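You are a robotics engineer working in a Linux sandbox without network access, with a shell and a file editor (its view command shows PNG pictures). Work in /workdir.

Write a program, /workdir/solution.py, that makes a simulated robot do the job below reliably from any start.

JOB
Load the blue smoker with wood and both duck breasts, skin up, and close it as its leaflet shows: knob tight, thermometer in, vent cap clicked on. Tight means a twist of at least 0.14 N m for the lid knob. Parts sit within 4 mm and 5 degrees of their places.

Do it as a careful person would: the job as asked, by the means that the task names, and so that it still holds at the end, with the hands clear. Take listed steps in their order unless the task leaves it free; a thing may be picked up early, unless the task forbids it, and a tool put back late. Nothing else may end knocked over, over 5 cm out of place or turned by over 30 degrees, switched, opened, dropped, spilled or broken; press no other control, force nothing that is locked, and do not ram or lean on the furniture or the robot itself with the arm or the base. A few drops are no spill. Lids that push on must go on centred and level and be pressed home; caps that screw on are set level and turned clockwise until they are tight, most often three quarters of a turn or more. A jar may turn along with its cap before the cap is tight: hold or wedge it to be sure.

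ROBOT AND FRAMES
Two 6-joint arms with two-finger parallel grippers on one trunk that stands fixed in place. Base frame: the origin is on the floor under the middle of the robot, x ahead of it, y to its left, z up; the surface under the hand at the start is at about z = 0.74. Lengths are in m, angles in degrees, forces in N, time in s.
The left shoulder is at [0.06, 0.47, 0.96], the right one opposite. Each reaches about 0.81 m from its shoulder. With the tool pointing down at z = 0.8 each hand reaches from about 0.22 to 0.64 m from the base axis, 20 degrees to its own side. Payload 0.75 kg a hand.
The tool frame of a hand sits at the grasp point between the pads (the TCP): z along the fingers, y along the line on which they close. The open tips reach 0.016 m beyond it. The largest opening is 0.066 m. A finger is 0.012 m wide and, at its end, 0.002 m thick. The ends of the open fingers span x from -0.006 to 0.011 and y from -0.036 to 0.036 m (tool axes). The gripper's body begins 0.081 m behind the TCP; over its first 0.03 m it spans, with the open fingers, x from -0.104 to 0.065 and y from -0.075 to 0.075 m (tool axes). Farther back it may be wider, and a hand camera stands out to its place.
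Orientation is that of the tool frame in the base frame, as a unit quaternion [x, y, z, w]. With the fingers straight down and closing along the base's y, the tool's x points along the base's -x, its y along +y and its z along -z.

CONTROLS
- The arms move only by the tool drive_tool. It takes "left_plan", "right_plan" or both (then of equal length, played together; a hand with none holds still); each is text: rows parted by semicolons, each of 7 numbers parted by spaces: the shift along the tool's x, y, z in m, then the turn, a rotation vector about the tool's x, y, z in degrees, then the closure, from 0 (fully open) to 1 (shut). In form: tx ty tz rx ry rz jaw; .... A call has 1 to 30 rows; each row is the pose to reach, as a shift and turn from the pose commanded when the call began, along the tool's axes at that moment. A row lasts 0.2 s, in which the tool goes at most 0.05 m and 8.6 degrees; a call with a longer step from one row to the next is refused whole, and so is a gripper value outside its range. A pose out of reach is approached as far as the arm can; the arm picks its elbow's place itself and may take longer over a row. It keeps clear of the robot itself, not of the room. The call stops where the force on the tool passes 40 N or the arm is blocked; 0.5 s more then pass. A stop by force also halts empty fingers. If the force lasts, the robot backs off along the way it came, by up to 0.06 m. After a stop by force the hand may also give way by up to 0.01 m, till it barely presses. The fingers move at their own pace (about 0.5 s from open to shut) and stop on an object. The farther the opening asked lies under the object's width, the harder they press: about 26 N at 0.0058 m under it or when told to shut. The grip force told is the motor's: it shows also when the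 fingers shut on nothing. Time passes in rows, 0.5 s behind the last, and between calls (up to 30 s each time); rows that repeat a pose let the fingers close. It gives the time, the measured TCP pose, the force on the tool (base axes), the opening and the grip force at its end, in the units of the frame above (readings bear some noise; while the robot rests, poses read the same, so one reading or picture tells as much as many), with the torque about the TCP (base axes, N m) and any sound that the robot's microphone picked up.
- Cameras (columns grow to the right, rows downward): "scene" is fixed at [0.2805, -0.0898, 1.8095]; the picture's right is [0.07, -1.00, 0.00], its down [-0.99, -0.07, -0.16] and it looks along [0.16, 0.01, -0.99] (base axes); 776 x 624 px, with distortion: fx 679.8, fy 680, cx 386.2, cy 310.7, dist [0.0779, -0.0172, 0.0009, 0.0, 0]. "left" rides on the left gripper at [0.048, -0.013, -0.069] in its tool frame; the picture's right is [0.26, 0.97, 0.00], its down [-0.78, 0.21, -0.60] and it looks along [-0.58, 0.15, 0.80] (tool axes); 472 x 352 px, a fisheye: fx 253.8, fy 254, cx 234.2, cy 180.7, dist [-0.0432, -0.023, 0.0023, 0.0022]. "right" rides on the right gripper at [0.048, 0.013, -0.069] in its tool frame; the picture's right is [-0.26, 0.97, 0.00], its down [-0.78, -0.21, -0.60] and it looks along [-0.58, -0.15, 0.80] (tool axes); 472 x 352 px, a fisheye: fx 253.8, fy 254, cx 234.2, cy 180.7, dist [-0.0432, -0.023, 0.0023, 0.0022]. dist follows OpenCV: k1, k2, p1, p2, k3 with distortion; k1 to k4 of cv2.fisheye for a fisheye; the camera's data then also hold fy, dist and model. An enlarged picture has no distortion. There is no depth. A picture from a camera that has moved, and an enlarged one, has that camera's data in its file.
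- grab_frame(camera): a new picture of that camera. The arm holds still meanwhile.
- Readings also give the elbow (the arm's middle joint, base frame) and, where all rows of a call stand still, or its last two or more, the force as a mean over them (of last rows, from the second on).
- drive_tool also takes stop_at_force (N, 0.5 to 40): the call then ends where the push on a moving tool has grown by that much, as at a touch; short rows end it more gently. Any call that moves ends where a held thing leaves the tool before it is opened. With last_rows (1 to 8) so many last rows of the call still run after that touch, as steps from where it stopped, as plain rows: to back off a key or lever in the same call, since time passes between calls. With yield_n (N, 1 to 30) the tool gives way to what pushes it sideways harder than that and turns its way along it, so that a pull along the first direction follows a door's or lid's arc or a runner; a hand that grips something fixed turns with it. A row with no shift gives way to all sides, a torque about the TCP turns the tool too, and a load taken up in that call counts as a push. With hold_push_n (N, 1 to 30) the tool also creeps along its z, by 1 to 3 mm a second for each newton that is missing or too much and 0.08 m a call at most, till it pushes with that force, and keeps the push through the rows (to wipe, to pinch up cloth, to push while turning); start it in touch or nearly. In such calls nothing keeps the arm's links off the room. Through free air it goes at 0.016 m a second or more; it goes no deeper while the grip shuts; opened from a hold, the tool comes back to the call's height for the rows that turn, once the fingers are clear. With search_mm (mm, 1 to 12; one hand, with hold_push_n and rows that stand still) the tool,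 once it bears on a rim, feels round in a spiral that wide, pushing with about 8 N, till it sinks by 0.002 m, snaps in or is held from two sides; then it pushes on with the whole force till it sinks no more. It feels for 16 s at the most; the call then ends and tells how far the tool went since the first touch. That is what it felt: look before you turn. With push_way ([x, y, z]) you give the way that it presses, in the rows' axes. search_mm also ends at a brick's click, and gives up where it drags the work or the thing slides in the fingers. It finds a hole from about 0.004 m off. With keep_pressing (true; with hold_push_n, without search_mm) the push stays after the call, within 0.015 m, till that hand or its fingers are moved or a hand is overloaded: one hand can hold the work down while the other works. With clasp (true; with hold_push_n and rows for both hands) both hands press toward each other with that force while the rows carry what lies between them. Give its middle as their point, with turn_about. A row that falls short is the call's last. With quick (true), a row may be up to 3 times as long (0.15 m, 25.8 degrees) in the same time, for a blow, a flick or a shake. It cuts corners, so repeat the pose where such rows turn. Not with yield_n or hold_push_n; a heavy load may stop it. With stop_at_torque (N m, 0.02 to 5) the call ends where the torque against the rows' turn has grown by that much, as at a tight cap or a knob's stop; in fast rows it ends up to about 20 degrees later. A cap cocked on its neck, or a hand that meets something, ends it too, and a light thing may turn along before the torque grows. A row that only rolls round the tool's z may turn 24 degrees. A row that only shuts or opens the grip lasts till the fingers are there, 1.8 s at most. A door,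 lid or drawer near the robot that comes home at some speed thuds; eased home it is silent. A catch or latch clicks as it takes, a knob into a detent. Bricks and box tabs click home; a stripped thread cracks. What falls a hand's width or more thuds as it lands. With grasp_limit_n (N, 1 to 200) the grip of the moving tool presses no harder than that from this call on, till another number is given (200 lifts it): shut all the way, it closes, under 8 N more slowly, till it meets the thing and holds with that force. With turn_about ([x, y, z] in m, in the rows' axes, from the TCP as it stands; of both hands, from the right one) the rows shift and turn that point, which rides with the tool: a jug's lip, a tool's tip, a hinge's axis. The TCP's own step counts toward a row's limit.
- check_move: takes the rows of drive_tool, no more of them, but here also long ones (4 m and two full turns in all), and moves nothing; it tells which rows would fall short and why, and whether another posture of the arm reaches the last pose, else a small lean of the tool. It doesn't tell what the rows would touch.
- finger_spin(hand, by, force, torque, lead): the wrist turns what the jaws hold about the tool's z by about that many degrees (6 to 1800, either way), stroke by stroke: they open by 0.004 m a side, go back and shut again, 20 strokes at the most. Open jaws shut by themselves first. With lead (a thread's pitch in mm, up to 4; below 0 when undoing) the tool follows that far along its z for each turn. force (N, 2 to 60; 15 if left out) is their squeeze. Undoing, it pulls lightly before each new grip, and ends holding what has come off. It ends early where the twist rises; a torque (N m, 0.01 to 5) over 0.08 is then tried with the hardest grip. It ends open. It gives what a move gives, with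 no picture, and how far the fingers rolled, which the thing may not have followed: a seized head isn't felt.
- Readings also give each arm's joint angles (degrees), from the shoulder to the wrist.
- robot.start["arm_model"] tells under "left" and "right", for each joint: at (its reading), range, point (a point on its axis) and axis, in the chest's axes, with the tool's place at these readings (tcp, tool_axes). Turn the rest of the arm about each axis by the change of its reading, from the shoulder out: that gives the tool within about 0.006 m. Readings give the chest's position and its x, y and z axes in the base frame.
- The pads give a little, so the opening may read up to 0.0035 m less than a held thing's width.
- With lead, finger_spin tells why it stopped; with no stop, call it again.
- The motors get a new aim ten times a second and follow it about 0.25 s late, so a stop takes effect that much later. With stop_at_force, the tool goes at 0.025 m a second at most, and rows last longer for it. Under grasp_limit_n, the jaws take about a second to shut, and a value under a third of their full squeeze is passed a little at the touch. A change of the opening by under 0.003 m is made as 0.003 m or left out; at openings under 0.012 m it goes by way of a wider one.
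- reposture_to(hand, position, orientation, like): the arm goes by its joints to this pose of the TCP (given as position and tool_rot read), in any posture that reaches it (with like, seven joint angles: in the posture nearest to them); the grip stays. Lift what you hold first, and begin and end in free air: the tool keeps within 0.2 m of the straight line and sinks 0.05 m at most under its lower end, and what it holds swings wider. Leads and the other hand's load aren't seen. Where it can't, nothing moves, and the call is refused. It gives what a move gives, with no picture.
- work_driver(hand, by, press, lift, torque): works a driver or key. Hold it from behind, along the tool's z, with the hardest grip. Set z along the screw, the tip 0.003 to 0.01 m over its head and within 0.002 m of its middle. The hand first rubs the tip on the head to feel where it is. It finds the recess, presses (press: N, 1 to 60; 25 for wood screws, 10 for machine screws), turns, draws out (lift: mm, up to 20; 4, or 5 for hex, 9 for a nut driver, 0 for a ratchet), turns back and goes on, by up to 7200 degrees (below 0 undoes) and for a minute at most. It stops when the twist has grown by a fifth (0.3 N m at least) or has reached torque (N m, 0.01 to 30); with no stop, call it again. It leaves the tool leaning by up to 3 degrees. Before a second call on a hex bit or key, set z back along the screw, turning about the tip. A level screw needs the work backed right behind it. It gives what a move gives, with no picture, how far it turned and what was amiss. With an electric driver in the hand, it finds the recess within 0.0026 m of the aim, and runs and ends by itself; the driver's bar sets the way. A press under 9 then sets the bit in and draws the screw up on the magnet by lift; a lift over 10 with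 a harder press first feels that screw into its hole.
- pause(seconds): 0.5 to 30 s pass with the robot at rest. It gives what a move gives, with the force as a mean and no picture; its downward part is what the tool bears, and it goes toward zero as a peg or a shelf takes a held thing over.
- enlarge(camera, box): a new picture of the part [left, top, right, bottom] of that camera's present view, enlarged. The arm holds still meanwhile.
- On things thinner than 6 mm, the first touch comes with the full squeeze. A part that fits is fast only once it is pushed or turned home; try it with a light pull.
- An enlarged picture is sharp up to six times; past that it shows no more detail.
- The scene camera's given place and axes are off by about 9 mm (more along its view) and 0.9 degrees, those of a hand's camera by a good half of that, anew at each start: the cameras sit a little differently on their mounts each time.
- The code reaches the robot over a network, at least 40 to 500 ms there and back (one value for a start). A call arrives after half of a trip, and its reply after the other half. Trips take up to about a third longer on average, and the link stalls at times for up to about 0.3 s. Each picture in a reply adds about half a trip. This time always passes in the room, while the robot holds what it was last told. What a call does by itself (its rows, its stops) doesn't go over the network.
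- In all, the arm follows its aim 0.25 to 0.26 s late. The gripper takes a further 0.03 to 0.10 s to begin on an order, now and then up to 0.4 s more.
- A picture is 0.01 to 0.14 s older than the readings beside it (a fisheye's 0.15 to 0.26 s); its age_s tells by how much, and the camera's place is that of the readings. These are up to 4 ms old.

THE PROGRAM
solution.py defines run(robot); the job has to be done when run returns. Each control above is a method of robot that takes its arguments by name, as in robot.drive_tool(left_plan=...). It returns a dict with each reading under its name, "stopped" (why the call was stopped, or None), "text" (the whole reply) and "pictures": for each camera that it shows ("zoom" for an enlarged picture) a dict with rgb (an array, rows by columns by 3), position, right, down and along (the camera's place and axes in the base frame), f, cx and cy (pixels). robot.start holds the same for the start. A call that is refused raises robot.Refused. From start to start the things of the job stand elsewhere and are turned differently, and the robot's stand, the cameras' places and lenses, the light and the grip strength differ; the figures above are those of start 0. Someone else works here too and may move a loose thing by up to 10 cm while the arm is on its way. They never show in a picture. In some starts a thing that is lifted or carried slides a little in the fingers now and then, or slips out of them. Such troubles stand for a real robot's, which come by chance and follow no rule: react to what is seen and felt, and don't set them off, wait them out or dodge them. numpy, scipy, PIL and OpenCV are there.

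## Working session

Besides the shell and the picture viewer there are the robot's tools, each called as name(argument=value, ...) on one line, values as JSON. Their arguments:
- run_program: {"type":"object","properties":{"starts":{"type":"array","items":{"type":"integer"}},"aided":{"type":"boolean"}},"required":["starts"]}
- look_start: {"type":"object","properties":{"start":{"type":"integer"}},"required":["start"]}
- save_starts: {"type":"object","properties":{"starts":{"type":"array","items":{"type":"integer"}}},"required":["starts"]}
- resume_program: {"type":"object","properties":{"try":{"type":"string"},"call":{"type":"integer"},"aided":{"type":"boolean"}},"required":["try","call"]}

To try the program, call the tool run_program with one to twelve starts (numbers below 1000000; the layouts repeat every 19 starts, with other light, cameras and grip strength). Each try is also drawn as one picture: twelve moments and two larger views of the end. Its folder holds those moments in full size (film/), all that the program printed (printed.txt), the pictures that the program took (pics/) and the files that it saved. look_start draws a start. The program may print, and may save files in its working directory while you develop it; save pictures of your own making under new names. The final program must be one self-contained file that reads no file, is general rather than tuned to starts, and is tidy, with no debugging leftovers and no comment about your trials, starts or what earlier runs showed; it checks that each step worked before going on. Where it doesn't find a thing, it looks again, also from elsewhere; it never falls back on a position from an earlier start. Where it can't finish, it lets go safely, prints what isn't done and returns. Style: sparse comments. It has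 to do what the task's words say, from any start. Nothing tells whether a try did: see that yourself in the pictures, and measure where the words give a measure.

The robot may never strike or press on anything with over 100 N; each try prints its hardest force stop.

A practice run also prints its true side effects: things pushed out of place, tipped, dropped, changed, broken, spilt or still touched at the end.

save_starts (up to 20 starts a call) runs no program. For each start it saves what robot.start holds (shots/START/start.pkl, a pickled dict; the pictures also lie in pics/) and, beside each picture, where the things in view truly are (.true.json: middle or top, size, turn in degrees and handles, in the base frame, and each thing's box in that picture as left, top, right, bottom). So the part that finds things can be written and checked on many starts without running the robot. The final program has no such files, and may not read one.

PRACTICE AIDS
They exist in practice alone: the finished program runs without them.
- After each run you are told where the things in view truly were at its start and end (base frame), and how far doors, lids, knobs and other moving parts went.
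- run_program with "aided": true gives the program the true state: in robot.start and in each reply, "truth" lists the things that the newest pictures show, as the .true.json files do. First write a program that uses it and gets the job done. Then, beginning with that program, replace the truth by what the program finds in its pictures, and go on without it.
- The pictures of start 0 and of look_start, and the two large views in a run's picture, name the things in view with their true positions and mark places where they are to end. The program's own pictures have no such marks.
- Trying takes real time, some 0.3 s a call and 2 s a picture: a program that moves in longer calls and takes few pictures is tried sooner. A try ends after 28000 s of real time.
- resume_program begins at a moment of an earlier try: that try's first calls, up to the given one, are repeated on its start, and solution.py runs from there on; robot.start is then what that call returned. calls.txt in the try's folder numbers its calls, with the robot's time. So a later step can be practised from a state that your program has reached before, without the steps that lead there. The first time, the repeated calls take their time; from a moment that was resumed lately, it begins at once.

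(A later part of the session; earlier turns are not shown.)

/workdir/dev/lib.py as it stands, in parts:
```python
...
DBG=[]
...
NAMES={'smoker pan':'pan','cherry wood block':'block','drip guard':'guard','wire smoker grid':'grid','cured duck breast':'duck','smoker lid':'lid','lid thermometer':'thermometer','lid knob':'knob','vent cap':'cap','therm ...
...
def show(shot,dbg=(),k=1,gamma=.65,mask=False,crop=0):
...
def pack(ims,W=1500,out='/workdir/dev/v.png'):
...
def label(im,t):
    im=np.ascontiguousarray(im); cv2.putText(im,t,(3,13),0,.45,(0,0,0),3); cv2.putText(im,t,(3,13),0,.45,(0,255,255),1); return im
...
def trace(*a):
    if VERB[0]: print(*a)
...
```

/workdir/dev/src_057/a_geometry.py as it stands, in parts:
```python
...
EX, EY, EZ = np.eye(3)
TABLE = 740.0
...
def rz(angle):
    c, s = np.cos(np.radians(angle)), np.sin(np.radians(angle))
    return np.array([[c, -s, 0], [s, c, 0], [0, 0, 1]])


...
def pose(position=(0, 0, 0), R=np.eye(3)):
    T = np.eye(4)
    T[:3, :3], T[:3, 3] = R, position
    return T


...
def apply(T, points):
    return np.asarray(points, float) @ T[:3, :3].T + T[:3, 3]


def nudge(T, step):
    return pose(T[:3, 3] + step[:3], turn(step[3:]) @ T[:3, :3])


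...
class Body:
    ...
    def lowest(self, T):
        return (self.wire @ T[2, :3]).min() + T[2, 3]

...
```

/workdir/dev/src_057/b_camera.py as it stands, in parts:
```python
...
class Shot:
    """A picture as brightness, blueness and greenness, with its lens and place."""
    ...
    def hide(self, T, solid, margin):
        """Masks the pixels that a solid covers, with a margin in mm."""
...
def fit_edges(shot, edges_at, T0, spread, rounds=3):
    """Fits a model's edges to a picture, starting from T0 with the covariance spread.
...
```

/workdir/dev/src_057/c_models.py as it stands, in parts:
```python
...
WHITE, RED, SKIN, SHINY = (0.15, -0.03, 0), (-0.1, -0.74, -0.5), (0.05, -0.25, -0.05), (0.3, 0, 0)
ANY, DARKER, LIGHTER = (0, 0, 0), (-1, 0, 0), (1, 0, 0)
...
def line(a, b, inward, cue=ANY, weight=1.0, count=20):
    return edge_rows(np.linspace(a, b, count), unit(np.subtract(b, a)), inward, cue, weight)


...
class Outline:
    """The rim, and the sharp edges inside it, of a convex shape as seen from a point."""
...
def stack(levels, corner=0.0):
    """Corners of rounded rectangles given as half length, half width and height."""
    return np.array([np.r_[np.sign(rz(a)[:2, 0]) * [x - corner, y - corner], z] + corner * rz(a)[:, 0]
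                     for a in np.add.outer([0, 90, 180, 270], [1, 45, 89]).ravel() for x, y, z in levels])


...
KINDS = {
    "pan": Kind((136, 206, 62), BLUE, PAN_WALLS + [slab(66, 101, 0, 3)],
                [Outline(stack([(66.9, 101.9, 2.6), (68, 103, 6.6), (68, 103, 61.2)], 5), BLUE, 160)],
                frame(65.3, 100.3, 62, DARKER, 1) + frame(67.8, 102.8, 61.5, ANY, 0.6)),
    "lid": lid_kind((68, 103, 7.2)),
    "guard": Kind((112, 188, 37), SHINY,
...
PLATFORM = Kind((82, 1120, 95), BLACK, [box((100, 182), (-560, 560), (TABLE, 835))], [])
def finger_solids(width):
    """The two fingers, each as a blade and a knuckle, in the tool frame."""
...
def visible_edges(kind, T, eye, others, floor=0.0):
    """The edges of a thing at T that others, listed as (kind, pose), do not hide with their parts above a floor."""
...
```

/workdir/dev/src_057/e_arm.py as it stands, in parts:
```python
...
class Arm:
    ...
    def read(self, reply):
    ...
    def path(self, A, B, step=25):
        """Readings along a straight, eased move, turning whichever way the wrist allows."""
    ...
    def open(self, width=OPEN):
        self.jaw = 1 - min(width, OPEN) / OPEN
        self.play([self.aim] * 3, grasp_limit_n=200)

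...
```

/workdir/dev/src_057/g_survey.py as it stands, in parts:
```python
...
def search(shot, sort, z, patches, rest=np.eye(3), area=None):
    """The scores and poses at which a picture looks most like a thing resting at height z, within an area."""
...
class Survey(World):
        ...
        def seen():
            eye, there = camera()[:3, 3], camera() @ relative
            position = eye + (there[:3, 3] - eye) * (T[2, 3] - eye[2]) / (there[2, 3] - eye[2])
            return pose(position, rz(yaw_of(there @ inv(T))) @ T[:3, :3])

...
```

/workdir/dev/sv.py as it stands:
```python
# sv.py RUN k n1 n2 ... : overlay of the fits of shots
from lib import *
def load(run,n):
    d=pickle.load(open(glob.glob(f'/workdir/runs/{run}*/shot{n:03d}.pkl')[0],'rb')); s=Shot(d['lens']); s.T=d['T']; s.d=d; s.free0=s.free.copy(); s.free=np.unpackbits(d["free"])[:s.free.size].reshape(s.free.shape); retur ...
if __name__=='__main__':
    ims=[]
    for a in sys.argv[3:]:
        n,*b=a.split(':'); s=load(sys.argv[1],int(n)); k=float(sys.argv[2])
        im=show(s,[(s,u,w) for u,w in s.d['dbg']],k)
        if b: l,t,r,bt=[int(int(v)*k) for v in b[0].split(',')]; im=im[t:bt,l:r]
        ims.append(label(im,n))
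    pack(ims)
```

```bash
cd /workdir/dev; cat devpre.py | head -90; cat ../src/d_belief.py
```

```text
import pickle, time, os
np.set_printoptions(precision=1, suppress=True, linewidth=200)
DBG = []; _N = [0]; _TRUTH = []; _T0 = time.time()
NAMES={'smoker pan':'pan','cherry wood block':'block','drip guard':'guard','wire smoker grid':'grid','cured duck breast':'duck','smoker lid':'lid','lid thermometer':'thermometer','lid knob':'knob','vent cap':'cap','thermometer stand':'stand','narrow meat board':'board'}
_CALLS = [0]; _JOB = [None]
def trace(*a):
    with open('trace.txt', 'a') as f: print(_CALLS[0], *a, file=f)
def brief(r):
    t = r['text'].split('\n'); i = [k for k, l in enumerate(t) if l.startswith('chest axes')]
    return ' | '.join(l for l in (t[i[0] + 1:] if i else t) if not l.startswith(('truth', 'stops so far')))[:400]
def mark(shot):
    _N[0] += 1; shot.n = _N[0]; return _N[0]
def keep(shot):
    if shot is None: return
    pickle.dump(dict(lens=shot.lens, T=shot.T, free=np.packbits(shot.free), dbg=[(u, w) for s, u, w in DBG if s is shot], truth=list(_TRUTH), state={t.name: (t.sort, t.place(), t.parent and t.parent.name) for t in _JOB[0].things.values()}, arms=[(a.q, a.width, a.place()) for a in _JOB[0].arms]), open('shot%03d.pkl' % shot.n, 'wb')); DBG.clear()
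def tpose(t): return flat(t['centre'][0]*1000, t['centre'][1]*1000, t['yaw'], t['foot_top_z'][0]*1000)
def true_of(thing):
    c = [t for t in _TRUTH if NAMES.get(t['name']) == thing.sort]
    return min(c, key=lambda t: norm(np.array(t['centre'][:2]) * 1000 - thing.place()[:2, 3])) if c else None
def audit(world, thing, other):
    mid = lambda t: apply(t.place(), [0, 0, t.kind.size[2] / 2])
    a = true_of(thing); b = true_of(other) if isinstance(other, Thing) else None
    if not a: return
    e = mid(thing) - np.array(a['centre']) * 1000; dy = yaw_of(thing.place()) - a['yaw']; rel = ''
    if b:
        e = e - (mid(other) - np.array(b['centre']) * 1000); dy -= yaw_of(other.place()) - b['yaw']
        rel = 'true rel %s yaw %.1f' % (rz(-b['yaw']) @ (np.array(a['centre']) - b['centre']) * 1000 + [0, 0, (other.kind.size[2] - thing.kind.size[2]) / 2], wrap(a['yaw'] - b['yaw']))
    trace('  AUDIT', thing.name, 'vs', other.name if b else 'world', 'err', e, 'yaw %.1f' % wrap(dy, 180), 'tilt est %.1f true' % tilt_of(thing.place()), a['tilt'], rel)
class Spy:
    def __init__(s, robot): s.robot = robot; s.start = robot.start; s.Refused = robot.Refused; _TRUTH[:] = robot.start.get('truth', [])
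    def __getattr__(s, name):
        def call(**k):
            r = getattr(s.robot, name)(**k); _CALLS[0] += 1
            if 'truth' in r and r.get('pictures'): _TRUTH[:] = r['truth']
            return r
        return call
def seed_truth(job, truth, noise=0):
    count = {}
    for t in truth:
        sort = NAMES.get(t['name'])
        if not sort: continue
        count[sort] = count.get(sort, 0) + 1
        name = f'{sort} {count[sort]}' if sort in ('block', 'duck') else sort
        th = job.things[name]; th.attach(None, tpose(t), [1.5, 1.5, .3, .1, .1, 1.5])
    if not job.things['board'].found:
        a, b = (job.things[f'duck {k}'].place() for k in (1, 2)); m = (a + b)[:3, 3] / 2; d = (a - b)[:2, 3] * np.sign(b[1, 3] - a[1, 3])
        th = job.things['board']; th.attach(None, flat(m[0], m[1], np.degrees(np.arctan2(d[1], d[0]))), [1.5, 1.5, .3, .1, .1, 1.5])
    for n in ('cap', 'thermometer'):
        th = job.things[n]; th.rest(job.things['stand'], th.place()[2, 3] - TABLE, .7, 1)
def save_state(job, tag):
    d = dict(calls=_CALLS[0], belief=job.belief.__dict__, things=[(t.name, {k: v for k, v in t.__dict__.items() if k not in ('belief', 'kind', 'parent', 'origin', 'sighting')}, t.parent and t.parent.name) for t in job.things.values()],
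             arms=[{k: (v and v.name if k == 'held' else v) for k, v in a.__dict__.items() if k not in ('robot', 'belief', 'reply', 'hold')} for a in job.arms],
             job={k: v for k, v in job.__dict__.items() if isinstance(v, (np.ndarray, float, int, str)) and k not in ('tones',)}, lens=job.overview.lens)
    pickle.dump(d, open('state%03d.pkl' % _CALLS[0], 'wb')); trace('STATE', tag)
def load_state(cls, robot, run, call):
    import glob
    d = pickle.load(open(glob.glob('/workdir/runs/%s*/state%03d.pkl' % (run, call))[0], 'rb'))
    robot.start = dict(robot.start, pictures={'scene': d['lens']}); job = cls(robot); job.belief.__dict__.update(d['belief']); job.__dict__.update({k: v for k, v in d['job'].items() if k != 'snapped'}); _CALLS[0] = d['calls']
    for n, v, _ in d['things']: job.things[n].__dict__.update(v)
    every = job.things | {a.name: a for a in job.arms}
    for n, _, p in d['things']: job.things[n].parent = every.get(p)
    if job.things['pan'].parent: job.things['lid'].kind = CLOSED
    for a, v in zip(job.arms, d['arms']): a.__dict__.update(v); a.held = every.get(a.held); a.reply = robot.start
    return job


# ---------------------------------------------------------------- arm geometry

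UPPER, BEND, FORE, HAND = 305.85, 11.227, 300.0, 199.7


def chain(side, q):
    """The tool's pose, and a point on and the direction of each joint's axis."""
    waist = rz(q[0])
    forearm = waist @ ry(q[1] + q[2])
    rolled = forearm @ rz(q[3])
    tool = rolled @ ry(q[4]) @ rz(q[5])
    shoulder = np.array([60, 470 * side, 960.0])
    elbow = shoulder + UPPER * (waist @ ry(q[1] + BEND))[:, 2]
    wrist = elbow + FORE * forearm[:, 2]
    return (pose(wrist + HAND * tool[:, 2], tool), np.array([shoulder, shoulder, elbow, wrist, wrist, wrist]),
            np.array([EZ, waist[:, 1], waist[:, 1], forearm[:, 2], rolled[:, 1], tool[:, 2]]))


def fk(side, q):
    return chain(side, q)[0]


def jacobian(side, q):
    T, points, axes = chain(side, q)
    return np.r_[np.radians(np.cross(axes, T[:3, 3] - points).T), axes.T]


def ik(side, T):
    w = T[:3, 3] - HAND * T[:3, 2] - [60, 470 * side, 960]
    cosine = (w @ w - UPPER ** 2 - FORE ** 2) / (2 * UPPER * FORE)
    if abs(cosine) >= 1:
        return None
    bend = np.arccos(cosine)
    upper = np.arctan2(np.hypot(w[0], w[1]), w[2]) - np.arctan2(FORE * np.sin(bend), UPPER + FORE * cosine)
    waist, upper, bend = np.degrees([np.arctan2(w[1], w[0]), upper, bend])
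    M = (rz(waist) @ ry(upper + bend)).T @ T[:3, :3]
    wrist = [np.arctan2(M[1, 2], M[0, 2]), np.arccos(np.clip(M[2, 2], -1, 1)), np.arctan2(M[2, 1], -M[2, 0])]
    return np.r_[waist, upper - BEND, bend + BEND, np.degrees(wrist)]


def joint_loads(side, q):
    """How much of the arm's weight each joint bears, about 1 at full stretch."""
    outward = fk(side, q)[:3, 2] @ rz(q[0])[:, 0]
    upper, fore = np.sin(np.radians([q[1] + BEND, q[1] + q[2]]))
    return np.array([0, 0.6 * upper + 0.4 * fore + 0.1 * outward, fore + 0.25 * outward, 0, outward, 0])


# ---------------------------------------------------------------- estimation

class Belief:
    """An extended Kalman filter over named vectors and poses."""

    def __init__(self):
        self.value, self.slots, self.cov = {}, {}, np.zeros((0, 0))

    def __getitem__(self, name):
        return self.value[name]

    def save(self):
        return dict(self.value), self.cov.copy()

    def restore(self, saved):
        self.value, self.cov = dict(saved[0]), saved[1].copy()

    def moved(self, name, step):
        value = self.value[name]
        return nudge(value, step) if value.ndim == 2 else value + step

    def put(self, name, value, sd):
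        """Sets a block afresh, independent of all others."""
        if name not in self.slots:
            self.slots[name] = np.arange(len(sd)) + len(self.cov)
            self.cov = np.pad(self.cov, (0, len(sd)))
        slot = self.slots[name]
        self.value[name] = value
        self.cov[slot], self.cov[:, slot] = 0, 0
        self.cov[slot, slot] = np.square(sd)

    def blur(self, name, sd):
        self.cov[self.slots[name], self.slots[name]] += np.square(sd)

    def fade(self, name, keep, sd):
        slot = self.slots[name]
        self.value[name] = self.value[name] * keep
        self.cov[slot] *= keep
        self.cov[:, slot] *= keep
        self.blur(name, np.sqrt(1 - keep ** 2) * np.array(sd))

    def slope(self, function, names):
        """A pose that depends on the named blocks, and its derivative."""
        T, H = function(), np.zeros((6, len(self.cov)))
        for name in set(names):
            saved = self.value[name]
            for column, step in zip(self.slots[name], np.eye(len(self.slots[name])) * 1e-3):
                self.value[name] = self.moved(name, step)
                H[:, column] = between(T, function()) * 1e3
                self.value[name] = saved
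        return T, H

    def derive(self, name, function, names, sd):
        """Replaces a pose by a function of the present state."""
        T, H = self.slope(function, names)
        slot, cross = self.slots[name], H @ self.cov
        self.cov[slot], self.cov[:, slot] = cross, cross.T
        self.cov[np.ix_(slot, slot)] = cross @ H.T + np.diag(np.square(sd))
        self.value[name] = T

    def absorb(self, H, spread, step, information):
        """Takes in a step that was fitted with spread as its prior."""
        gain = self.cov @ H.T
        change = gain @ np.linalg.solve(spread, step)
        self.cov = self.cov - gain @ np.linalg.solve(information @ spread + np.eye(len(step)), information) @ gain.T
        self.cov = (self.cov + self.cov.T) / 2
        self.value = {name: self.moved(name, change[slot]) for name, slot in self.slots.items()}
```

```bash
cd /workdir/dev; cat > gb.py <<'E'
# benchmark of guard models on the shots where it is over or in the pan
from lib import *
import re,os
from sv import load
def collect():
    out=[]
    for d in sorted(glob.glob('/workdir/runs/0[45]*')):
        try: L=open(d+'/trace.txt').read().split('\n')
        except: continue
        z=None;seen=set();acc=[]
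        for a,b in zip(L,L[1:]):
            m=re.search(r' (zoom|look \w+) #(\d+)',a)
            if m: z=int(m.group(2))
            if 'AUDIT guard vs pan' in a and z not in seen and os.path.exists(d+'/shot%03d.pkl'%z): seen.add(z); acc.append(z)
        for z in acc[-2:]+acc[-6:-2]:
            s=pickle.load(open(d+'/shot%03d.pkl'%z,'rb')); s['name']=(d.split('/')[-1],z); s['dbg']=None
            out.append(d+'/shot%03d.pkl'%z)
    pickle.dump(out,open('gb.pkl','wb')); print(len(out))
def marks(w1,w2):
    m=[]
    for s in (-1,1):
        if w1: m.append(line([-4,s*49.5,36],[4,s*49.5,36],-s*EY,ANY,w1,6))
        if w2: m.append(line([-50,s*94,30.5],[50,s*94,30.5],-s*EY,LIGHTER,w2,14))
    return m
import copy
def variant(name):
    k=copy.copy(KINDS['guard'])
    if name=='h': k.marks=np.vstack(marks(1.5,0))
    if name=='l': k.marks=np.vstack(marks(0,1))
    if name=='hl': k.marks=np.vstack(marks(1.5,1))
    if name=='t': k.outlines=[Outline(stack([(56, 94, 26.8), (56, 94, 30)]), SHINY, 120),k.outlines[1]]
    if name=='th':
        k.outlines=[Outline(stack([(56, 94, 26.8), (56, 94, 30)]), SHINY, 120),k.outlines[1]]; k.marks=np.vstack(marks(1.5,0))
    return k
def one(f,names):
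    d=pickle.load(open(f,'rb')); s=Shot(d['lens']); s.T=d['T']
    st=d['state']; tr={NAMES.get(t['name']):t for t in d['truth']}
    if 'guard' not in tr or 'pan' not in tr: return None
    held=st['guard'][2] in('left','right')
    if s.fisheye:
        for (q,w,T) in d['arms']:
            if norm(T[:3,3]-s.T[:3,3])<100:
                for fg in finger_solids(w): s.hide(T,fg,1.2)
    else: s.free=np.unpackbits(d["free"])[:s.free.size].reshape(s.free.shape)
    P=st['pan'][1]; G=st['guard'][1].copy()
    rel=rz(-tr['pan']['yaw'])@(np.array(tr['guard']['centre'])-tr['pan']['centre'])*1000
    true=apply(P,rel+[0,0,31]); G[:2,3]+=(true-apply(G,[0,0,18.5]))[:2]
    others=[(PLATFORM,pose(6*EX)),(KINDS['pan'],P)]; r={}
    for n in names:
        k=variant(n); e=[]
        for dy in (-3,0,3):
            T=nudge(G,np.r_[P[:3,1]*dy,0,0,0])
            step,_,share,c=fit_edges(s,lambda T:visible_edges(k,T,s.T[:3,3],others,k.lowest(G)+1),T,np.diag([2.2,2.2,1,.3,.3,1.5])**2,2); DBG.clear()
            e.append(np.r_[P[:3,:2].T@(nudge(T,step)-G)[:3,3],share])
        r[n]=np.array(e)
    return (('hand' if s.fisheye else 'zoom')+('-held' if held else ''),f,r)
if __name__=='__main__':
    if not os.path.exists('gb.pkl'): collect()
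    from multiprocessing import Pool
    from functools import partial
    names=sys.argv[1:]; F=pickle.load(open('gb.pkl','rb'))
    R=[r for r in Pool(2).map(partial(one,names=names),F) if r]
    for kind in sorted({r[0] for r in R}):
        for n in names:
            e=np.vstack([r[2][n] for r in R if r[0]==kind])
            print(kind,n,len(e),'|y|',np.percentile(abs(e[:,1]),[50,90,97,100]).round(1),'>2.5:',(abs(e[:,1])>2.5).sum(),'mean y %.2f'%e[:,1].mean(),'|x|',np.percentile(abs(e[:,0]),[50,90,100]).round(1),'share',np.percentile(e[:,2],[3,50]).round(2))
    pickle.dump(R,open('gbR.pkl','wb'))
E
time python3 gb.py 0 h l hl t th
```

```text
345
hand 0 168 |y| [0.9 2.3 2.9 3.8] >2.5: 15 mean y 0.51 |x| [0.4 0.8 1.2] share [0.72 0.87]
hand h 168 |y| [0.7 1.4 1.8 2.2] >2.5: 0 mean y 0.48 |x| [0.4 0.8 1.2] share [0.72 0.88]
hand l 168 |y| [0.9 2.6 3.1 3.9] >2.5: 20 mean y 0.54 |x| [0.4 0.8 1.2] share [0.68 0.83]
hand hl 168 |y| [0.6 1.5 1.9 3.2] >2.5: 2 mean y 0.47 |x| [0.4 0.8 1.2] share [0.69 0.84]
hand t 168 |y| [0.9 2.6 2.9 4. ] >2.5: 19 mean y 0.44 |x| [0.4 0.8 1.2] share [0.74 0.88]
hand th 168 |y| [0.7 1.4 1.8 2. ] >2.5: 0 mean y 0.47 |x| [0.4 0.8 1.2] share [0.75 0.89]
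hand-held 0 318 |y| [1.1 3.  3.2 4.2] >2.5: 67 mean y 0.19 |x| [0.4 1.  2.8] share [0.65 0.82]
hand-held h 318 |y| [0.6 1.5 2.6 3. ] >2.5: 11 mean y 0.16 |x| [0.4 1.  2.7] share [0.64 0.81]
hand-held l 318 |y| [1.1 2.9 3.  4.3] >2.5: 50 mean y 0.21 |x| [0.4 1.  2.8] share [0.63 0.8 ]
hand-held hl 318 |y| [0.6 1.5 2.6 3. ] >2.5: 13 mean y 0.20 |x| [0.4 1.  2.7] share [0.61 0.8 ]
hand-held t 318 |y| [1.1 3.  3.2 4.4] >2.5: 70 mean y 0.21 |x| [0.4 1.  2.8] share [0.66 0.85]
hand-held th 318 |y| [0.6 1.6 2.8 3. ] >2.5: 13 mean y 0.23 |x| [0.4 1.  2.7] share [0.63 0.83]
zoom 0 216 |y| [0.4 1.2 1.4 5.8] >2.5: 3 mean y 0.19 |x| [0.4 0.9 1.5] share [0.59 0.88]
zoom h 216 |y| [0.4 1.1 1.2 1.8] >2.5: 0 mean y 0.22 |x| [0.4 0.9 1.6] share [0.58 0.85]
zoom l 216 |y| [0.3 0.9 1.2 1.3] >2.5: 0 mean y 0.29 |x| [0.3 1.  1.6] share [0.61 0.89]
zoom hl 216 |y| [0.3 0.9 1.2 1.3] >2.5: 0 mean y 0.29 |x| [0.4 1.  1.6] share [0.64 0.87]
zoom t 216 |y| [0.4 1.  1.2 1.3] >2.5: 0 mean y 0.41 |x| [0.4 0.9 1.7] share [0.84 0.95]
zoom th 216 |y| [0.4 0.9 1.2 1.3] >2.5: 0 mean y 0.41 |x| [0.4 0.9 1.7] share [0.81 0.92]
zoom-held 0 333 |y| [0.5 3.  4.2 4.8] >2.5: 58 mean y -0.12 |x| [0.5 2.6 5. ] share [0.35 0.87]
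zoom-held h 333 |y| [0.5 3.  4.2 4.8] >2.5: 59 mean y -0.13 |x| [0.5 2.5 5. ] share [0.38 0.87]
zoom-held l 333 |y| [0.4 1.9 3.9 5. ] >2.5: 29 mean y -0.07 |x| [0.5 2.8 5.1] share [0.58 0.91]
zoom-held hl 333 |y| [0.4 1.9 3.9 5. ] >2.5: 29 mean y -0.07 |x| [0.5 2.8 5.1] share [0.58 0.91]
zoom-held t 333 |y| [0.4 1.1 3.  3.8] >2.5: 18 mean y 0.17 |x| [0.4 0.9 2. ] share [0.86 1.  ]
zoom-held th 333 |y| [0.4 1.1 3.  3.8] >2.5: 18 mean y 0.17 |x| [0.4 0.9 2. ] share [0.86 1.  ]
real	3m22.630s
user	6m34.668s
sys	0m1.887s
```

```bash
cd /workdir/dev; cat ../src/g_survey.py
```

```text
# ---------------------------------------------------------------- finding the things

# Mean and spread of a colour, as tones less those of the table, and what any other colour counts.
COLOURS = {
    "wood": ((0, 0, 0), (0.4, 0.12, 0.045), 0.05),
    "blue": ((-0.17, 0.65, 0.05), (0.4, 0.25, 0.12), 0.02),
    "steel": ((0.2, 0.25, 0.01), (0.3, 0.1, 0.06), 0.05),
    "black": ((-0.25, 0.25, 0), (0.25, 0.12, 0.06), 0.05),
    "rubber": ((-0.95, 0.28, 0), (0.3, 0.15, 0.08), 0.05),
    "red": ((0, -0.35, -0.35), (0.3, 0.22, 0.15), 0.05),
    "skin": ((0.22, 0.08, 0.045), (0.25, 0.11, 0.075), 0.15),
    "cherry": ((0.17, 0, 0.01), (0.11, 0.1, 0.05), 0.35),
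    "pale": ((0.18, 0.05, 0.04), (0.4, 0.3, 0.055), 0.05),
    "flesh": ((-0.1, -0.15, -0.28), (0.3, 0.18, 0.12), 0.05),
}


def patch(x, y, z, a, b):
    return np.array([[x + i * a, y + k * b, z] for i in (-1, 0, 1) for k in (-1, 0, 1)])


AROUND = "wood", np.array([34 * rz(a)[:, 0] for a in range(0, 360, 30)])
PATCHES = {
    "pan": [("blue", patch(0, 0, 60, 52, 87))],
    "lid": [("blue", patch(0, 0, 40, 55, 45)), ("rubber", patch(0, GROMMET, 46, 2, 2))],
    "guard": [("steel", patch(0, 0, 27, 42, 78))], "grid": [("wood", patch(0, 0, 2, 45, 78))],
    "block": [("pale", patch(0, 0, 13, 6, 5)), ("cherry", patch(0, 0, 17, 8, 7)), AROUND],
    "duck": [("skin", patch(0, 0, 24, 30, 8))],
    "knob": [("black", patch(0, 0, 22, 7, 7)), AROUND], "cap": [("red", patch(0, 0, 10, 4, 4))],
    "thermometer": [("steel", patch(0, 0, 48, 7, 7))], "stand": [("wood", patch(6, 0, 40, 1, 16))],
    "board": [("steel", np.vstack([patch(0, 0, 8, 6, 24), patch(0, 0, 8, 134, 27)]))],
}
FLESH_UP = [("flesh", patch(0, 0, 2, 30, 8))]
ROUND = "knob", "cap", "thermometer"
SYMMETRY = {"lid": 360, "stand": 360} | dict.fromkeys(ROUND, 1)
TIPPED = {"block": [ry(90), rx(90)], "cap": [ry(90), ry(180)], "knob": [ry(61), ry(90), ry(180)],
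          "thermometer": [ry(68), ry(90), ry(180)], "duck": [ry(180)]}
ON_STAND = {"thermometer": flat(-18, 0, 0, 6), "cap": flat(22, 0, 0, 40)}
SURE, LIKELY = 0.33, 0.2  # merits of a place found for a thing
ORIGIN, CELLS, PITCH = np.array([50, -720]), (400, 680), 2


class TopView:
    """A picture redrawn from above on a level plane."""

    def __init__(self, shot, z):
        self.eye, self.z = shot.T[:3, 3], z
        x, y = np.indices(CELLS) * PITCH + ORIGIN[:, None, None]
        pixels = shot.project(np.dstack([x, y, np.full(CELLS, z)]))
        self.free = sample(shot.free, pixels, cv2.INTER_NEAREST) > 0
        self.tones = sample(shot.tones, pixels)
        table = self.free & (abs(x - 375) < 145) & (abs(y + 100) < 330) & (self.tones[..., 1] < -0.12)
        self.tones -= np.median(self.tones[table], 0) if table.any() else 0

    def likeness(self, colour):
        mean, spread, least = COLOURS[colour]
        tones = self.tones - mean
        if colour == "cherry":
            tones[..., 0] -= cv2.resize(median_filter(self.tones[::4, ::4, 0], 9), CELLS[::-1])
        return (least + (1 - least) * np.exp(-0.5 * ((tones / spread) ** 2).sum(2)) * self.free).astype("f4")

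    def edge_maps(self):
        """The strength of edges for eight directions of their normal."""
        gx, gy = np.gradient(self.tones, axis=(0, 1))
        sizes = [norm(gx * np.cos(a) + gy * np.sin(a), axis=2) for a in np.arange(8) * np.pi / 8]
        sizes = [np.maximum(0, sizes[k] - 0.7 * sizes[(k + 4) % 8]) for k in range(8)]
        return [np.where(self.free, cv2.GaussianBlur(cv2.dilate(size / (size + 0.03), np.ones((2, 2))), (0, 0), 0.8),
                         0.2).astype("f4") for size in sizes]

    def cells(self, points):
        points = self.eye + (points - self.eye) * (self.z - self.eye[2]) / (points[:, 2:] - self.eye[2])
        return (points[:, :2] - ORIGIN) / PITCH


def search(shot, sort, z, patches, rest=np.eye(3), area=None):
    """The scores and poses at which a picture looks most like a thing resting at height z, within an area."""
    kind, found = KINDS[sort], []
    patches = FLESH_UP if sort == "duck" and rest[2, 2] < 0 else patches
    view = TopView(shot, z + 0.6 * kind.size[2])
    edges, colours = view.edge_maps(), [view.likeness(colour) for colour, _ in patches]
    half = int(np.clip((view.eye[2] - z) / 16, 20, 60))
    period = 360 if abs(rest[2, 2]) < 0.9 and sort in ROUND else SYMMETRY.get(sort, 180)
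    yaws = np.arange(0, period, np.clip(800 // kind.size[:2].max(), 4, 10))
    tile = np.dstack(np.indices((2 * half, 2 * half))) * PITCH

    def mean_at(maps, cells, weights):
        total = np.zeros((2 * half, 2 * half), "f4")
        for image, (i, k), weight in zip(maps, np.rint(cells).astype(int) - half, weights):
            if min(i, k) >= 0:
                part = image[i:i + 2 * half, k:k + 2 * half]
                total[:part.shape[0], :part.shape[1]] += weight * part
        return total / (np.sum(weights) + 1e-9)

    for x, y in itertools.product(np.arange(190, 700, 2 * half * PITCH), np.arange(-560, 500, 2 * half * PITCH)):
        places = tile + [x, y]
        for yaw in yaws:
            T = kind.lying(rz(yaw) @ rest, *places[half, half], z)
            score = (places[..., 0] < 720) * (area(places, yaw) if area else 1.0)
            for image, (_, points) in zip(colours, patches):
                score = score * mean_at([image] * len(points), view.cells(apply(T, points)), [1] * len(points))
            if score.max() < 0.15:
                continue
            rows = visible_edges(kind, T, view.eye, [])
            points = apply(T, rows[:, :3])
            cells = view.cells(points)
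            tangent = view.cells(points + rows[:, 3:6] @ T[:3, :3].T) - cells
            bins = (np.rint(np.arctan2(tangent[:, 1], tangent[:, 0]) * 8 / np.pi).astype(int) + 4) % 8
            score = np.sqrt(score) * mean_at([edges[k] for k in bins], cells, rows[:, 12])
            for _ in range(4):
                i, k = np.unravel_index(score.argmax(), score.shape)
                found.append((score[i, k], places[i, k], yaw))
                score[max(0, i - 8):i + 9, max(0, k - 8):k + 9] = 0
    best = []
    for score, place, yaw in sorted(found, key=lambda item: -item[0])[:600]:
        if score > 0.15 and all(norm(place - other) > 0.6 * kind.size[:2].min() for _, other, _ in best):
            best.append((score, place, yaw))
    return [(score, kind.lying(rz(yaw) @ rest, *place, z)) for score, place, yaw in best[:4]]


def leaning(kind, T, layout):
    """The pose in which a flat thing let down at T comes to rest on the bodies under it."""
    steps = [np.arange(1.5 - size / 2, size / 2, 3) for size in kind.size[:2]]
    points = apply(T, [(x, y, 0) for x, y in itertools.product(*steps)])
    cloud = np.c_[points[:, :2] - T[:2, 3], heights(points, layout)]
    planes = Solid(np.r_[cloud, np.zeros((1, 3))]).planes
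    plane = max(planes[planes[:, 2] > 0.01], key=lambda plane: plane[3] / plane[2])
    tilt = unit(np.cross(EZ, plane[:3])) * np.degrees(np.arccos(plane[2]))
    return pose([*T[:2, 3], -plane[3] / plane[2]], turn(tilt) @ T[:3, :3])


class Survey(World):
    """Keeps track of what stands where on the table."""

    def __init__(self, robot):
        super().__init__(robot)
        self.left_end, self.room, self.tones = -np.inf, None, None
        self.beyond, self.explored = np.full(CELLS, 20.0), False  # the room where the scene camera does not see
        for name, T in ON_STAND.items():
            self.things[name].attach(self.things["stand"], T, [1, 1, 0.3, 0.5, 0.5, 2])

    def rise(self, arm, z=905):
        for _ in range(4):
            with suppress(Stopped):
                if arm.place()[2, 3] < z - 8:
                    arm.go(arm.over(arm.place(), z), 20)

    def park_arms(self):
        for arm in self.arms:
            if not arm.parked:
                self.rise(arm)
                arm.jump(pose([20, arm.side * 200, 1030], rz(-arm.side * 90) @ DOWN))
                arm.parked = True

    def suppose(self, thing, T, camera, blocks, firm):
        """Puts a thing where a camera seems to show it, as unsure as that camera's pose."""
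        relative = inv(camera()) @ T

        def seen():
            eye, there = camera()[:3, 3], camera() @ relative
            position = eye + (there[:3, 3] - eye) * (T[2, 3] - eye[2]) / (there[2, 3] - eye[2])
            return pose(position, rz(yaw_of(there @ inv(T))) @ T[:3, :3])

        shift, spin = 3 + thing.kind.size.max() / 40, 2 + 250 / thing.kind.size.max()
        rise, tilt = (4, 7) if not firm else (0.7, 2) if is_tipped(T) else (0.3, 0.1)
        thing.parent, thing.found = None, True
        self.belief.derive(thing.name, seen, blocks, [shift, shift, rise, tilt, tilt, spin])

    def trail(self, thing, z, reach):
        """Where a lost thing can be: where it was, or within reach where the table has changed since it was seen."""
        tones, then = thing.sighting
        still = norm(cv2.GaussianBlur(self.tones - tones, (0, 0), 1.5), axis=2) < 0.06
        still = cv2.erode(still.astype("u1"), np.ones((int(thing.kind.size[:2].min() * 0.64) | 1,) * 2))

        def area(places, _):
            pixels = self.overview.project(np.dstack([places, np.full(places.shape[:2], z + thing.kind.size[2] / 2)]))
            way = norm(places - thing.last[:2, 3], axis=2)
            changed = sample(still, pixels, cv2.INTER_NEAREST) == 0
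            return (way < 15) | (norm(places - then[:2, 3], axis=2) < 15) | ((way < reach) & changed)

        return area

    def searches(self, thing):
        """Where and how to search for a thing, in order: the height, colours, ways of resting and area."""
        sort, last, board = thing.sort, thing.last, self.things["board"]
        riders = [other for other in self.things.values() if other.parent is thing and other.found]
        plain, upright = PATCHES[sort][:sort not in ("pan", "grid")], [np.eye(3)]
        full = PATCHES[sort] + [(colour, apply(self.belief[other.name], points))
                                for other in riders for colour, points in PATCHES[other.sort]]

        def on_board(places, yaw):
            local = (places - board.place()[:2, 3]) @ board.place()[:2, :2]
            return (abs(local) < [100, 12]).all(2) & (abs(wrap(yaw - yaw_of(board.place()), 180)) < 12)

        if sort == "duck" and board.known() and last is None:
            yield TABLE + board.kind.size[2], full, upright, on_board
        if last is not None:
            z = thing.kind.lowest(last)
            yield z, plain, upright + TIPPED.get(sort, []), self.trail(thing, z, 140)
        z = TABLE + (thing.slot[3] if thing.slot else 0)
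        area = None if last is None else self.trail(thing, z, np.inf)
        yield z, plain if riders and sort != "stand" else full, upright, area
        if last is not None and sort in TIPPED:
            yield z, plain, TIPPED[sort], area

    def candidates(self, thing, shot, z, patches, rests, area):
        """The likely poses of a thing with their scores, the likeliest first."""
        free, usual = shot.free.copy(), -90 if thing.last is None else yaw_of(thing.last)
        for other in self.known():
            if other.sort == thing.sort or not (area or (other.sort, thing.sort) == ("board", "duck")):
                for solid in other.kind.solids:
                    shot.hide(other.place(), solid, 0)
        places = [place for rest in rests for place in search(shot, thing.sort, z, patches, rest, area)]
        places.sort(key=lambda place: -place[0])
        shot.free = free
        trace("FIND", thing.name, area and area.__name__, [(round(float(s), 2), T[:2, 3], round(tilt_of(T))) for s, T in places[:6]])  # DEV
        sided = thing.sort in SYMMETRY and not thing.slot and (thing.sort != "stand" or thing.last is None)
        return [(score, T if sided or is_tipped(T) else flat(*T[:2, 3], wrap(yaw_of(T) - usual, 180) + usual, T[2, 3]))
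                for score, T in places[:9]]

    def restings(self, thing, T, eye):
        """The poses that a thing appearing at T may have, each with its bearer, if seated, and whether it lies flat."""
        kind, layout = thing.kind, self.layout(thing)
        sight = apply(T, kind.middle) - eye

        def at(z):
            return pose(T[:3, 3] + sight * (z - kind.lowest(T)) / sight[2], T[:3, :3])

        if thing.slot:
            return [(T, None, True)]
        seats = [(self.things[name], flat(0, y, 0, z)) for sort, name, y, z in SLOTS if sort == thing.sort]
        seats += [(self.things["stand"], seat) for sort, seat in ON_STAND.items() if sort == thing.sort]
        seats = [(bearer, bearer.place() @ seat) for bearer, seat in seats if bearer.known() and not is_tipped(T)]
        seated = [(at(U[2, 3]), bearer, True) for bearer, U in seats if norm((at(U[2, 3]) - U)[:2, 3]) < 10]
        cocked = [(U @ pose([11 * s, 0, 21.6], ry(-23 * s)), None, False) for _, U in seats for s in (-1, 1)
                  if thing.sort == "guard" and norm((T - U)[:2, 3]) < 30]  # with one skirt on a ledge
        z = kind.lowest(T)
        for _ in range(2):
            z = heights(apply(at(z), [kind.middle]), layout)[0]
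        firm = np.ptp(heights(apply(at(z), kind.middle + 0.8 * (kind.wire - kind.middle)), layout)) < 2
        if thing.last is None:
            return [(at(z) if firm else T, None, True)]
        poses = [at(z)] * (thing.sort != "thermometer" or is_tipped(T))  # it cannot stand on its stem
        if not firm and not is_tipped(T) and thing.sort not in ROUND:
            poses += [U for U in (at(TABLE), leaning(kind, at(z / 2 + TABLE / 2 + 5), layout)) if not is_tipped(U)]
        return seated + cocked + [(U, None, firm) for U in poses]

    def clashes(self, thing, bearer):
        """Whether a thing would stand inside another one."""
        core = apply(thing.place(), thing.kind.middle + 0.6 * (thing.kind.wire - thing.kind.middle))
        return any(other.kind.gap_to(apply(inv(other.place()), core), 1) < -5 for other in self.known()
                   if not (other.slot or other.rides(thing) or other is bearer))

    def find_in(self, thing, shot, camera, blocks, bar):
        """Searches a picture for a thing and checks the likely places, on enlarged pictures if it is the scene's.

        Returns the merit of the best place, which is taken if that passes the bar.
        """
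        before, parent, best = self.belief.save(), thing.parent, None
        most, sure = 0, False
        for how in list(self.searches(thing)):
            shot.T = camera()
            for score, T in [] if sure else self.candidates(thing, shot, *how):
                if sure and norm((T - best[1])[:2, 3]) > 45:
                    continue
                close = shot if shot.fisheye else self.zoom(apply(T, thing.kind.wire), 30)
                for U, bearer, firm in self.restings(thing, T, camera()[:3, 3]) if close else []:
                    self.suppose(thing, U, camera, blocks, firm)
                    share = self.locate(close, camera, blocks, thing, 0.4, doubts=(0,))
                    share *= min(1, 2 * self.in_view(close, thing)) * (not self.clashes(thing, bearer))
                    stayed = thing.last is not None and norm(between(thing.last, thing.place())[:3]) < 6
                    unmarked = tilt_of(U) > 150 and thing.sort in ROUND
                    share += 0.1 * unmarked + 0.08 * stayed + 0.06 * bool(bearer) - 0.04 * (not firm)
                    trace("   as", round(tilt_of(U)), U[:3, 3], bearer and bearer.name, firm, round(share, 2), "->", thing.place()[:3, 3], round(tilt_of(thing.place())))  # DEV
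                    share -= thing.kind.least
                    if share > -0.1 and share + score / 2 > most:
                        most, best = share + score / 2, (self.belief.save(), U, bearer)
                        sure = share > 0.12 and most > SURE
                    self.belief.restore(before)
                    thing.parent, thing.found = parent, False
                keep(close)  # DEV
        if most > bar:
            saved, U, bearer = best
            self.belief.restore(saved)
            thing.parent, thing.found, thing.sought, thing.misses = None, True, False, 0
            thing.sighting = self.tones, thing.place()
            if bearer:
                thing.rest(bearer, (inv(bearer.place()) @ U)[2, 3], 1.5, 1.5)
            audit(self, thing, None)  # DEV
        trace("MERIT", thing.name, round(most, 2), bar)  # DEV
        return most

    def look_for(self, thing, view=None, bar=SURE):
        """Searches for a thing from a view, which is an arm and its pose, or else with the scene camera."""
        if view is None:
            return self.find_in(thing, self.overview, self.scene_camera, ["scene"], bar)
        arm, T = view
        arm.jump(T)
        arm.open()
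        self.look(arm)
        merit = self.find_in(thing, self.shot, arm.camera, arm.blocks + [arm.mount], bar)
        self.park_arms()
        return merit

    def scan(self, thing):
        """Searches from many views, the nearest first; if none leaves no doubt, it takes the best."""
        last = (400, 0) if thing.last is None else thing.last[:2, 3]
        views = [(self.arms[y <= 0], pose([x, y, 980], ry(8) @ DOWN))
                 for x in (200, 320, 470) for y in (-400, -200, 0, 200, 380)]
        views = sorted([(arm, T) for arm, T in views if arm.joints_for(T) is not None],
                       key=lambda view: norm(view[1][:2, 3] + [60, 0] - last)) + [None]
        merits = []
        while not thing.found and len(merits) < len(views):
            merits.append(self.look_for(thing, views[len(merits)]))
        if not thing.found and max(merits) > LIKELY:
            self.look_for(thing, views[np.argmax(merits)], LIKELY)
        return thing.found

    def survey(self):
        """Checks the things on the table against a new scene picture and finds those that have gone."""
        self.park_arms()
        shot = self.overview = self.grab("scene")
        shot.T = self.scene_camera()
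        self.hide_arms(shot)
        self.tones = np.where(shot.free[..., None], shot.tones, np.nan)
        trace("SURVEY #%d" % mark(shot)); self.focus = None  # DEV
        for thing in self.things.values():
            if not thing.found and thing.last is not None:
                self.look_for(thing)
        standing = [thing for thing in self.things.values() if not thing.parent and thing.sort != "duck"]
        riding = [thing for thing in self.things.values()
                  if not (thing in standing or thing.slot or thing.sort == "pan")]
        for things in (standing, riding):
            for thing in things:
                if thing.found and self.in_view(shot, thing) > 0.5:
                    if (self.fit_thing(shot, self.scene_camera, ["scene"], thing, 2) > 0.55
                            or self.look_from_above(thing)[thing]):
                        thing.sighting = self.tones, thing.place()
                    else:
                        thing.lose()
                elif thing.found and thing.misses:
                    thing.lose()
            for thing in [thing for thing in things if not thing.found and self.look_for(thing) <= SURE]:
                if not thing.sought and not self.scan(thing):
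                    thing.sought = thing.last is not None and thing.sort not in ("pan", "lid")  # it may be covered
                    if not thing.sought:
                        raise Trouble(f"the {thing.sort} is nowhere to be seen")
        shot.T = self.scene_camera()
        keep(shot)  # DEV
        self.room = self.map_table(shot)

    def explore(self):
        """Maps with a hand's camera the far right of the table, which the scene camera may not show."""
        arm = self.arms[1]
        self.explored = True
        for y in (-520, -400):
            arm.jump(pose([250, y, 1000], ry(8) @ DOWN))
            arm.open()
            self.look(arm)
            self.beyond = self.map_table(self.shot)

    def map_table(self, shot):
        """How far each point of the table is from things that are no part of the job."""
        view = TopView(shot, TABLE)
        for thing in self.known():
            shot.hide(thing.place(), Solid(thing.kind.wire), 12)
            self.left_end = max(self.left_end, apply(thing.place(), thing.kind.wire)[:, 1].max())
        x, y = np.indices(CELLS) * PITCH + ORIGIN[:, None, None]
        unknown = (cv2.erode(TopView(shot, TABLE).free.astype("u1"), np.ones((5, 5))) > 0) & (x > 240) & (x < 640)
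        sharp = norm(np.dstack(np.gradient(view.tones, axis=(0, 1))), axis=2) > 0.04
        odd = (view.likeness("wood") < 0.15) & ((view.tones[..., 0] > 0.05) | (view.tones[..., 2] < -0.1))
        odd = (odd | sharp) & unknown & (y < self.left_end - 35)
        _, clusters = cv2.connectedComponents(cv2.dilate(odd.astype("u1"), np.ones((13, 13))))
        bare = np.ones(CELLS, "u1")
        for k in np.nonzero(np.bincount(clusters[odd]) > 150)[0]:
            cv2.fillConvexPoly(bare, cv2.convexHull(np.argwhere(odd & (clusters == k))[:, ::-1].astype("i4")), 0)
        return np.where(view.free, cv2.distanceTransform(bare, cv2.DIST_L2, 3) * PITCH, self.beyond)

    def room_at(self, points):
        i, k = np.clip((points[:, :2] - ORIGIN) // PITCH, 0, np.subtract(CELLS, 1)).astype(int).T
        return self.room[i, k].min()

    def is_bare(self, points):
        return self.room_at(points) > 40 and points[:, 1].max() < self.left_end - 35
```

```bash
cd /workdir/dev; cat > gt.py <<'E'
from gb import *
def coll():
    out=[]
    for d in sorted(glob.glob('/workdir/runs/0[345]*')):
        try: L=open(d+'/trace.txt').read().split('\n')
        except: continue
        z=None;acc={'zoom':[],'look':[],'SURVEY':[]}
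        for a in L:
            m=re.search(r' (zoom|look \w+|SURVEY) #(\d+)',a)
            if m: z=int(m.group(2)); k=m.group(1).split()[0]
            if "STATE [('grid'" in a: break
            if 'fit guard' in a and z and z not in acc[k] and os.path.exists(d+'/shot%03d.pkl'%z): acc[k].append(z)
        out+=[d+'/shot%03d.pkl'%z for z in acc['zoom'][:1]+acc['SURVEY'][1:2]+acc['look'][2:5:2]]
    return out
def one2(f,names):
    d=pickle.load(open(f,'rb')); s=Shot(d['lens']); s.T=d['T']; st=d['state']
    G=st['guard'][1]
    if st['guard'][2] or abs(G[2,3]-TABLE)>3: return None
    tr=[t for t in d['truth'] if NAMES.get(t['name'])=='guard']
    if not tr or norm(np.array(tr[0]['centre'][:2])*1000-G[:2,3])>15: return None
    s.free=np.unpackbits(d["free"])[:s.free.size].reshape(s.free.shape)
    others=[(PLATFORM,pose(6*EX))]+[(KINDS[v[0]],v[1]) for n,v in st.items() if n!='guard' and v[2] not in('left','right')]; r={}
    for n in names:
        k=variant(n); e=[]
        for dy in (-3,3):
            T=nudge(G,np.r_[G[:3,1]*dy+G[:3,0]*dy/2,0,0,0])
            step,_,share,c=fit_edges(s,lambda T:visible_edges(k,T,s.T[:3,3],others,k.lowest(G)+1),T,np.diag([2.5,2.5,1,.3,.3,1.5])**2,2); DBG.clear()
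            e.append(np.r_[G[:3,:2].T@(nudge(T,step)-G)[:3,3],share,c])
        r[n]=np.array(e)
    return ('hand' if s.fisheye else 'scene' if 'dist' in s.lens else 'zoom',f,r)
if __name__=='__main__':
    from multiprocessing import Pool
    from functools import partial
    names=sys.argv[1:]; F=coll()
    R=[r for r in Pool(2).map(partial(one2,names=names),F) if r]
    for kind in sorted({r[0] for r in R}):
        for n in names:
            e=np.array([r[2][n] for r in R if r[0]==kind and r[2]['0'][:,3].max()>30]); sp=norm(e[:,0,:2]-e[:,1,:2],axis=1); m=norm(e[:,:,:2].mean(1),axis=1)
            print(kind,n,len(e),'spread',np.percentile(sp,[50,90,97,100]).round(1),'shift',np.percentile(m,[50,90,97,100]).round(1),'share',np.percentile(e[:,:,2],[0,3,10,50]).round(2))
    pickle.dump(R,open('gtR.pkl','wb'))
E
time python3 gt.py 0 h th
```

```text
hand 0 169 spread [ 2.   8.  10.  15.7] shift [1.  3.2 4.1 7.3] share [0.23 0.38 0.47 0.67]
hand h 169 spread [2.  6.3 8.4 9.5] shift [1.  2.4 3.7 7.3] share [0.23 0.39 0.44 0.66]
hand th 169 spread [ 1.3  9.3 10.6 14.6] shift [1.  3.5 5.7 6.7] share [0.32 0.48 0.53 0.77]
scene 0 88 spread [0.8 2.6 3.2 3.7] shift [1.1 1.6 1.9 3.2] share [0.49 0.53 0.57 0.65]
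scene h 88 spread [0.7 2.7 3.5 3.8] shift [1.3 1.7 1.9 3.2] share [0.5  0.56 0.59 0.66]
scene th 88 spread [0.6 1.  1.2 2.7] shift [1.  1.6 1.9 2.4] share [0.69 0.79 0.83 0.88]
zoom 0 6 spread [0.2 0.3 0.3 0.3] shift [0.3 0.6 0.7 0.8] share [0.52 0.52 0.54 0.78]
zoom h 6 spread [0.2 0.5 0.7 0.8] shift [0.3 0.6 0.8 0.8] share [0.54 0.54 0.56 0.77]
zoom th 6 spread [0.3 0.7 1.  1.1] shift [0.4 0.6 0.7 0.7] share [0.71 0.73 0.76 0.85]
real	1m24.039s
user	2m42.063s
sys	0m1.835s
```

```bash
cd /workdir/dev; cat > gt2.py <<'E'
from gb import *
R=pickle.load(open('gtR.pkl','rb'))
R=[r for r in R if r[0]=='hand' and r[2]['0'][:,3].max()>30]
R.sort(key=lambda r:-(abs(r[2]['th'][:,:2]).max()))
ims=[]
for _,f,r in R[:9]:
    print(f[-28:],*[(n,r[n].round(1).tolist()) for n in('0','th')])
    d=pickle.load(open(f,'rb')); s=Shot(d['lens']); s.T=d['T']; st=d['state']; G=st['guard'][1]; k=variant('th')
    s.free=np.unpackbits(d["free"])[:s.free.size].reshape(s.free.shape)
    others=[(PLATFORM,pose(6*EX))]+[(KINDS[v[0]],v[1]) for n,v in st.items() if n!='guard' and v[2] not in('left','right')]
    dy=(-3,3)[abs(r['th'][:,:2]).max(1).argmax()]
    T=nudge(G,np.r_[G[:3,1]*dy+G[:3,0]*dy/2,0,0,0]); DBG.clear()
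    fit_edges(s,lambda T:visible_edges(k,T,s.T[:3,3],others,k.lowest(G)+1),T,np.diag([2.5,2.5,1,.3,.3,1.5])**2,2)
    ims.append(label(show(s,DBG,1),f[-24:]))
pack(ims)
E
python3 gt2.py
```

```text
uns/047_start149/shot046.pkl ('0', [[0.1, -0.6, 0.7, 59.0], [0.2, -0.2, 0.7, 62.0]]) ('th', [[0.5, -0.6, 0.6, 67.0], [0.8, 14.0, 0.8, 79.0]])
uns/036_start100/shot035.pkl ('0', [[-2.2, -4.2, 0.5, 49.0], [0.7, -0.1, 0.6, 50.0]]) ('th', [[0.6, -8.6, 0.7, 58.0], [0.3, 2.2, 0.8, 62.0]])
runs/036_start35/shot028.pkl ('0', [[0.0, -8.7, 0.5, 85.0], [0.0, 1.9, 0.4, 54.0]]) ('th', [[0.1, -8.5, 0.5, 90.0], [0.5, 1.6, 0.6, 97.0]])
uns/036_start100/shot037.pkl ('0', [[-2.1, -4.1, 0.6, 51.0], [0.2, -0.1, 0.6, 56.0]]) ('th', [[-2.6, -8.3, 0.6, 50.0], [0.7, 2.2, 0.7, 61.0]])
uns/044_start130/shot031.pkl ('0', [[-0.4, -4.1, 0.7, 71.0], [0.1, -1.0, 0.8, 74.0]]) ('th', [[-1.0, -8.1, 0.7, 69.0], [-0.0, 1.8, 0.9, 77.0]])
uns/047_start139/shot044.pkl ('0', [[-0.1, -3.7, 0.7, 54.0], [-0.0, 2.8, 0.5, 46.0]]) ('th', [[-0.0, -7.8, 0.7, 62.0], [0.2, 2.8, 0.5, 47.0]])
uns/054_start158/shot046.pkl ('0', [[-0.7, -4.0, 0.6, 38.0], [-0.5, 2.8, 0.5, 35.0]]) ('th', [[-0.5, -7.8, 0.6, 54.0], [-0.1, 2.9, 0.5, 39.0]])
uns/044_start138/shot036.pkl ('0', [[-0.8, -3.7, 0.6, 43.0], [-0.7, 2.9, 0.5, 40.0]]) ('th', [[-0.5, -7.7, 0.7, 58.0], [-0.7, 3.5, 0.5, 43.0]])
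uns/044_start130/shot029.pkl ('0', [[-0.3, -7.7, 0.6, 92.0], [-0.2, 0.3, 0.5, 70.0]]) ('th', [[-0.0, -7.5, 0.5, 81.0], [0.4, 0.2, 0.5, 89.0]])
```

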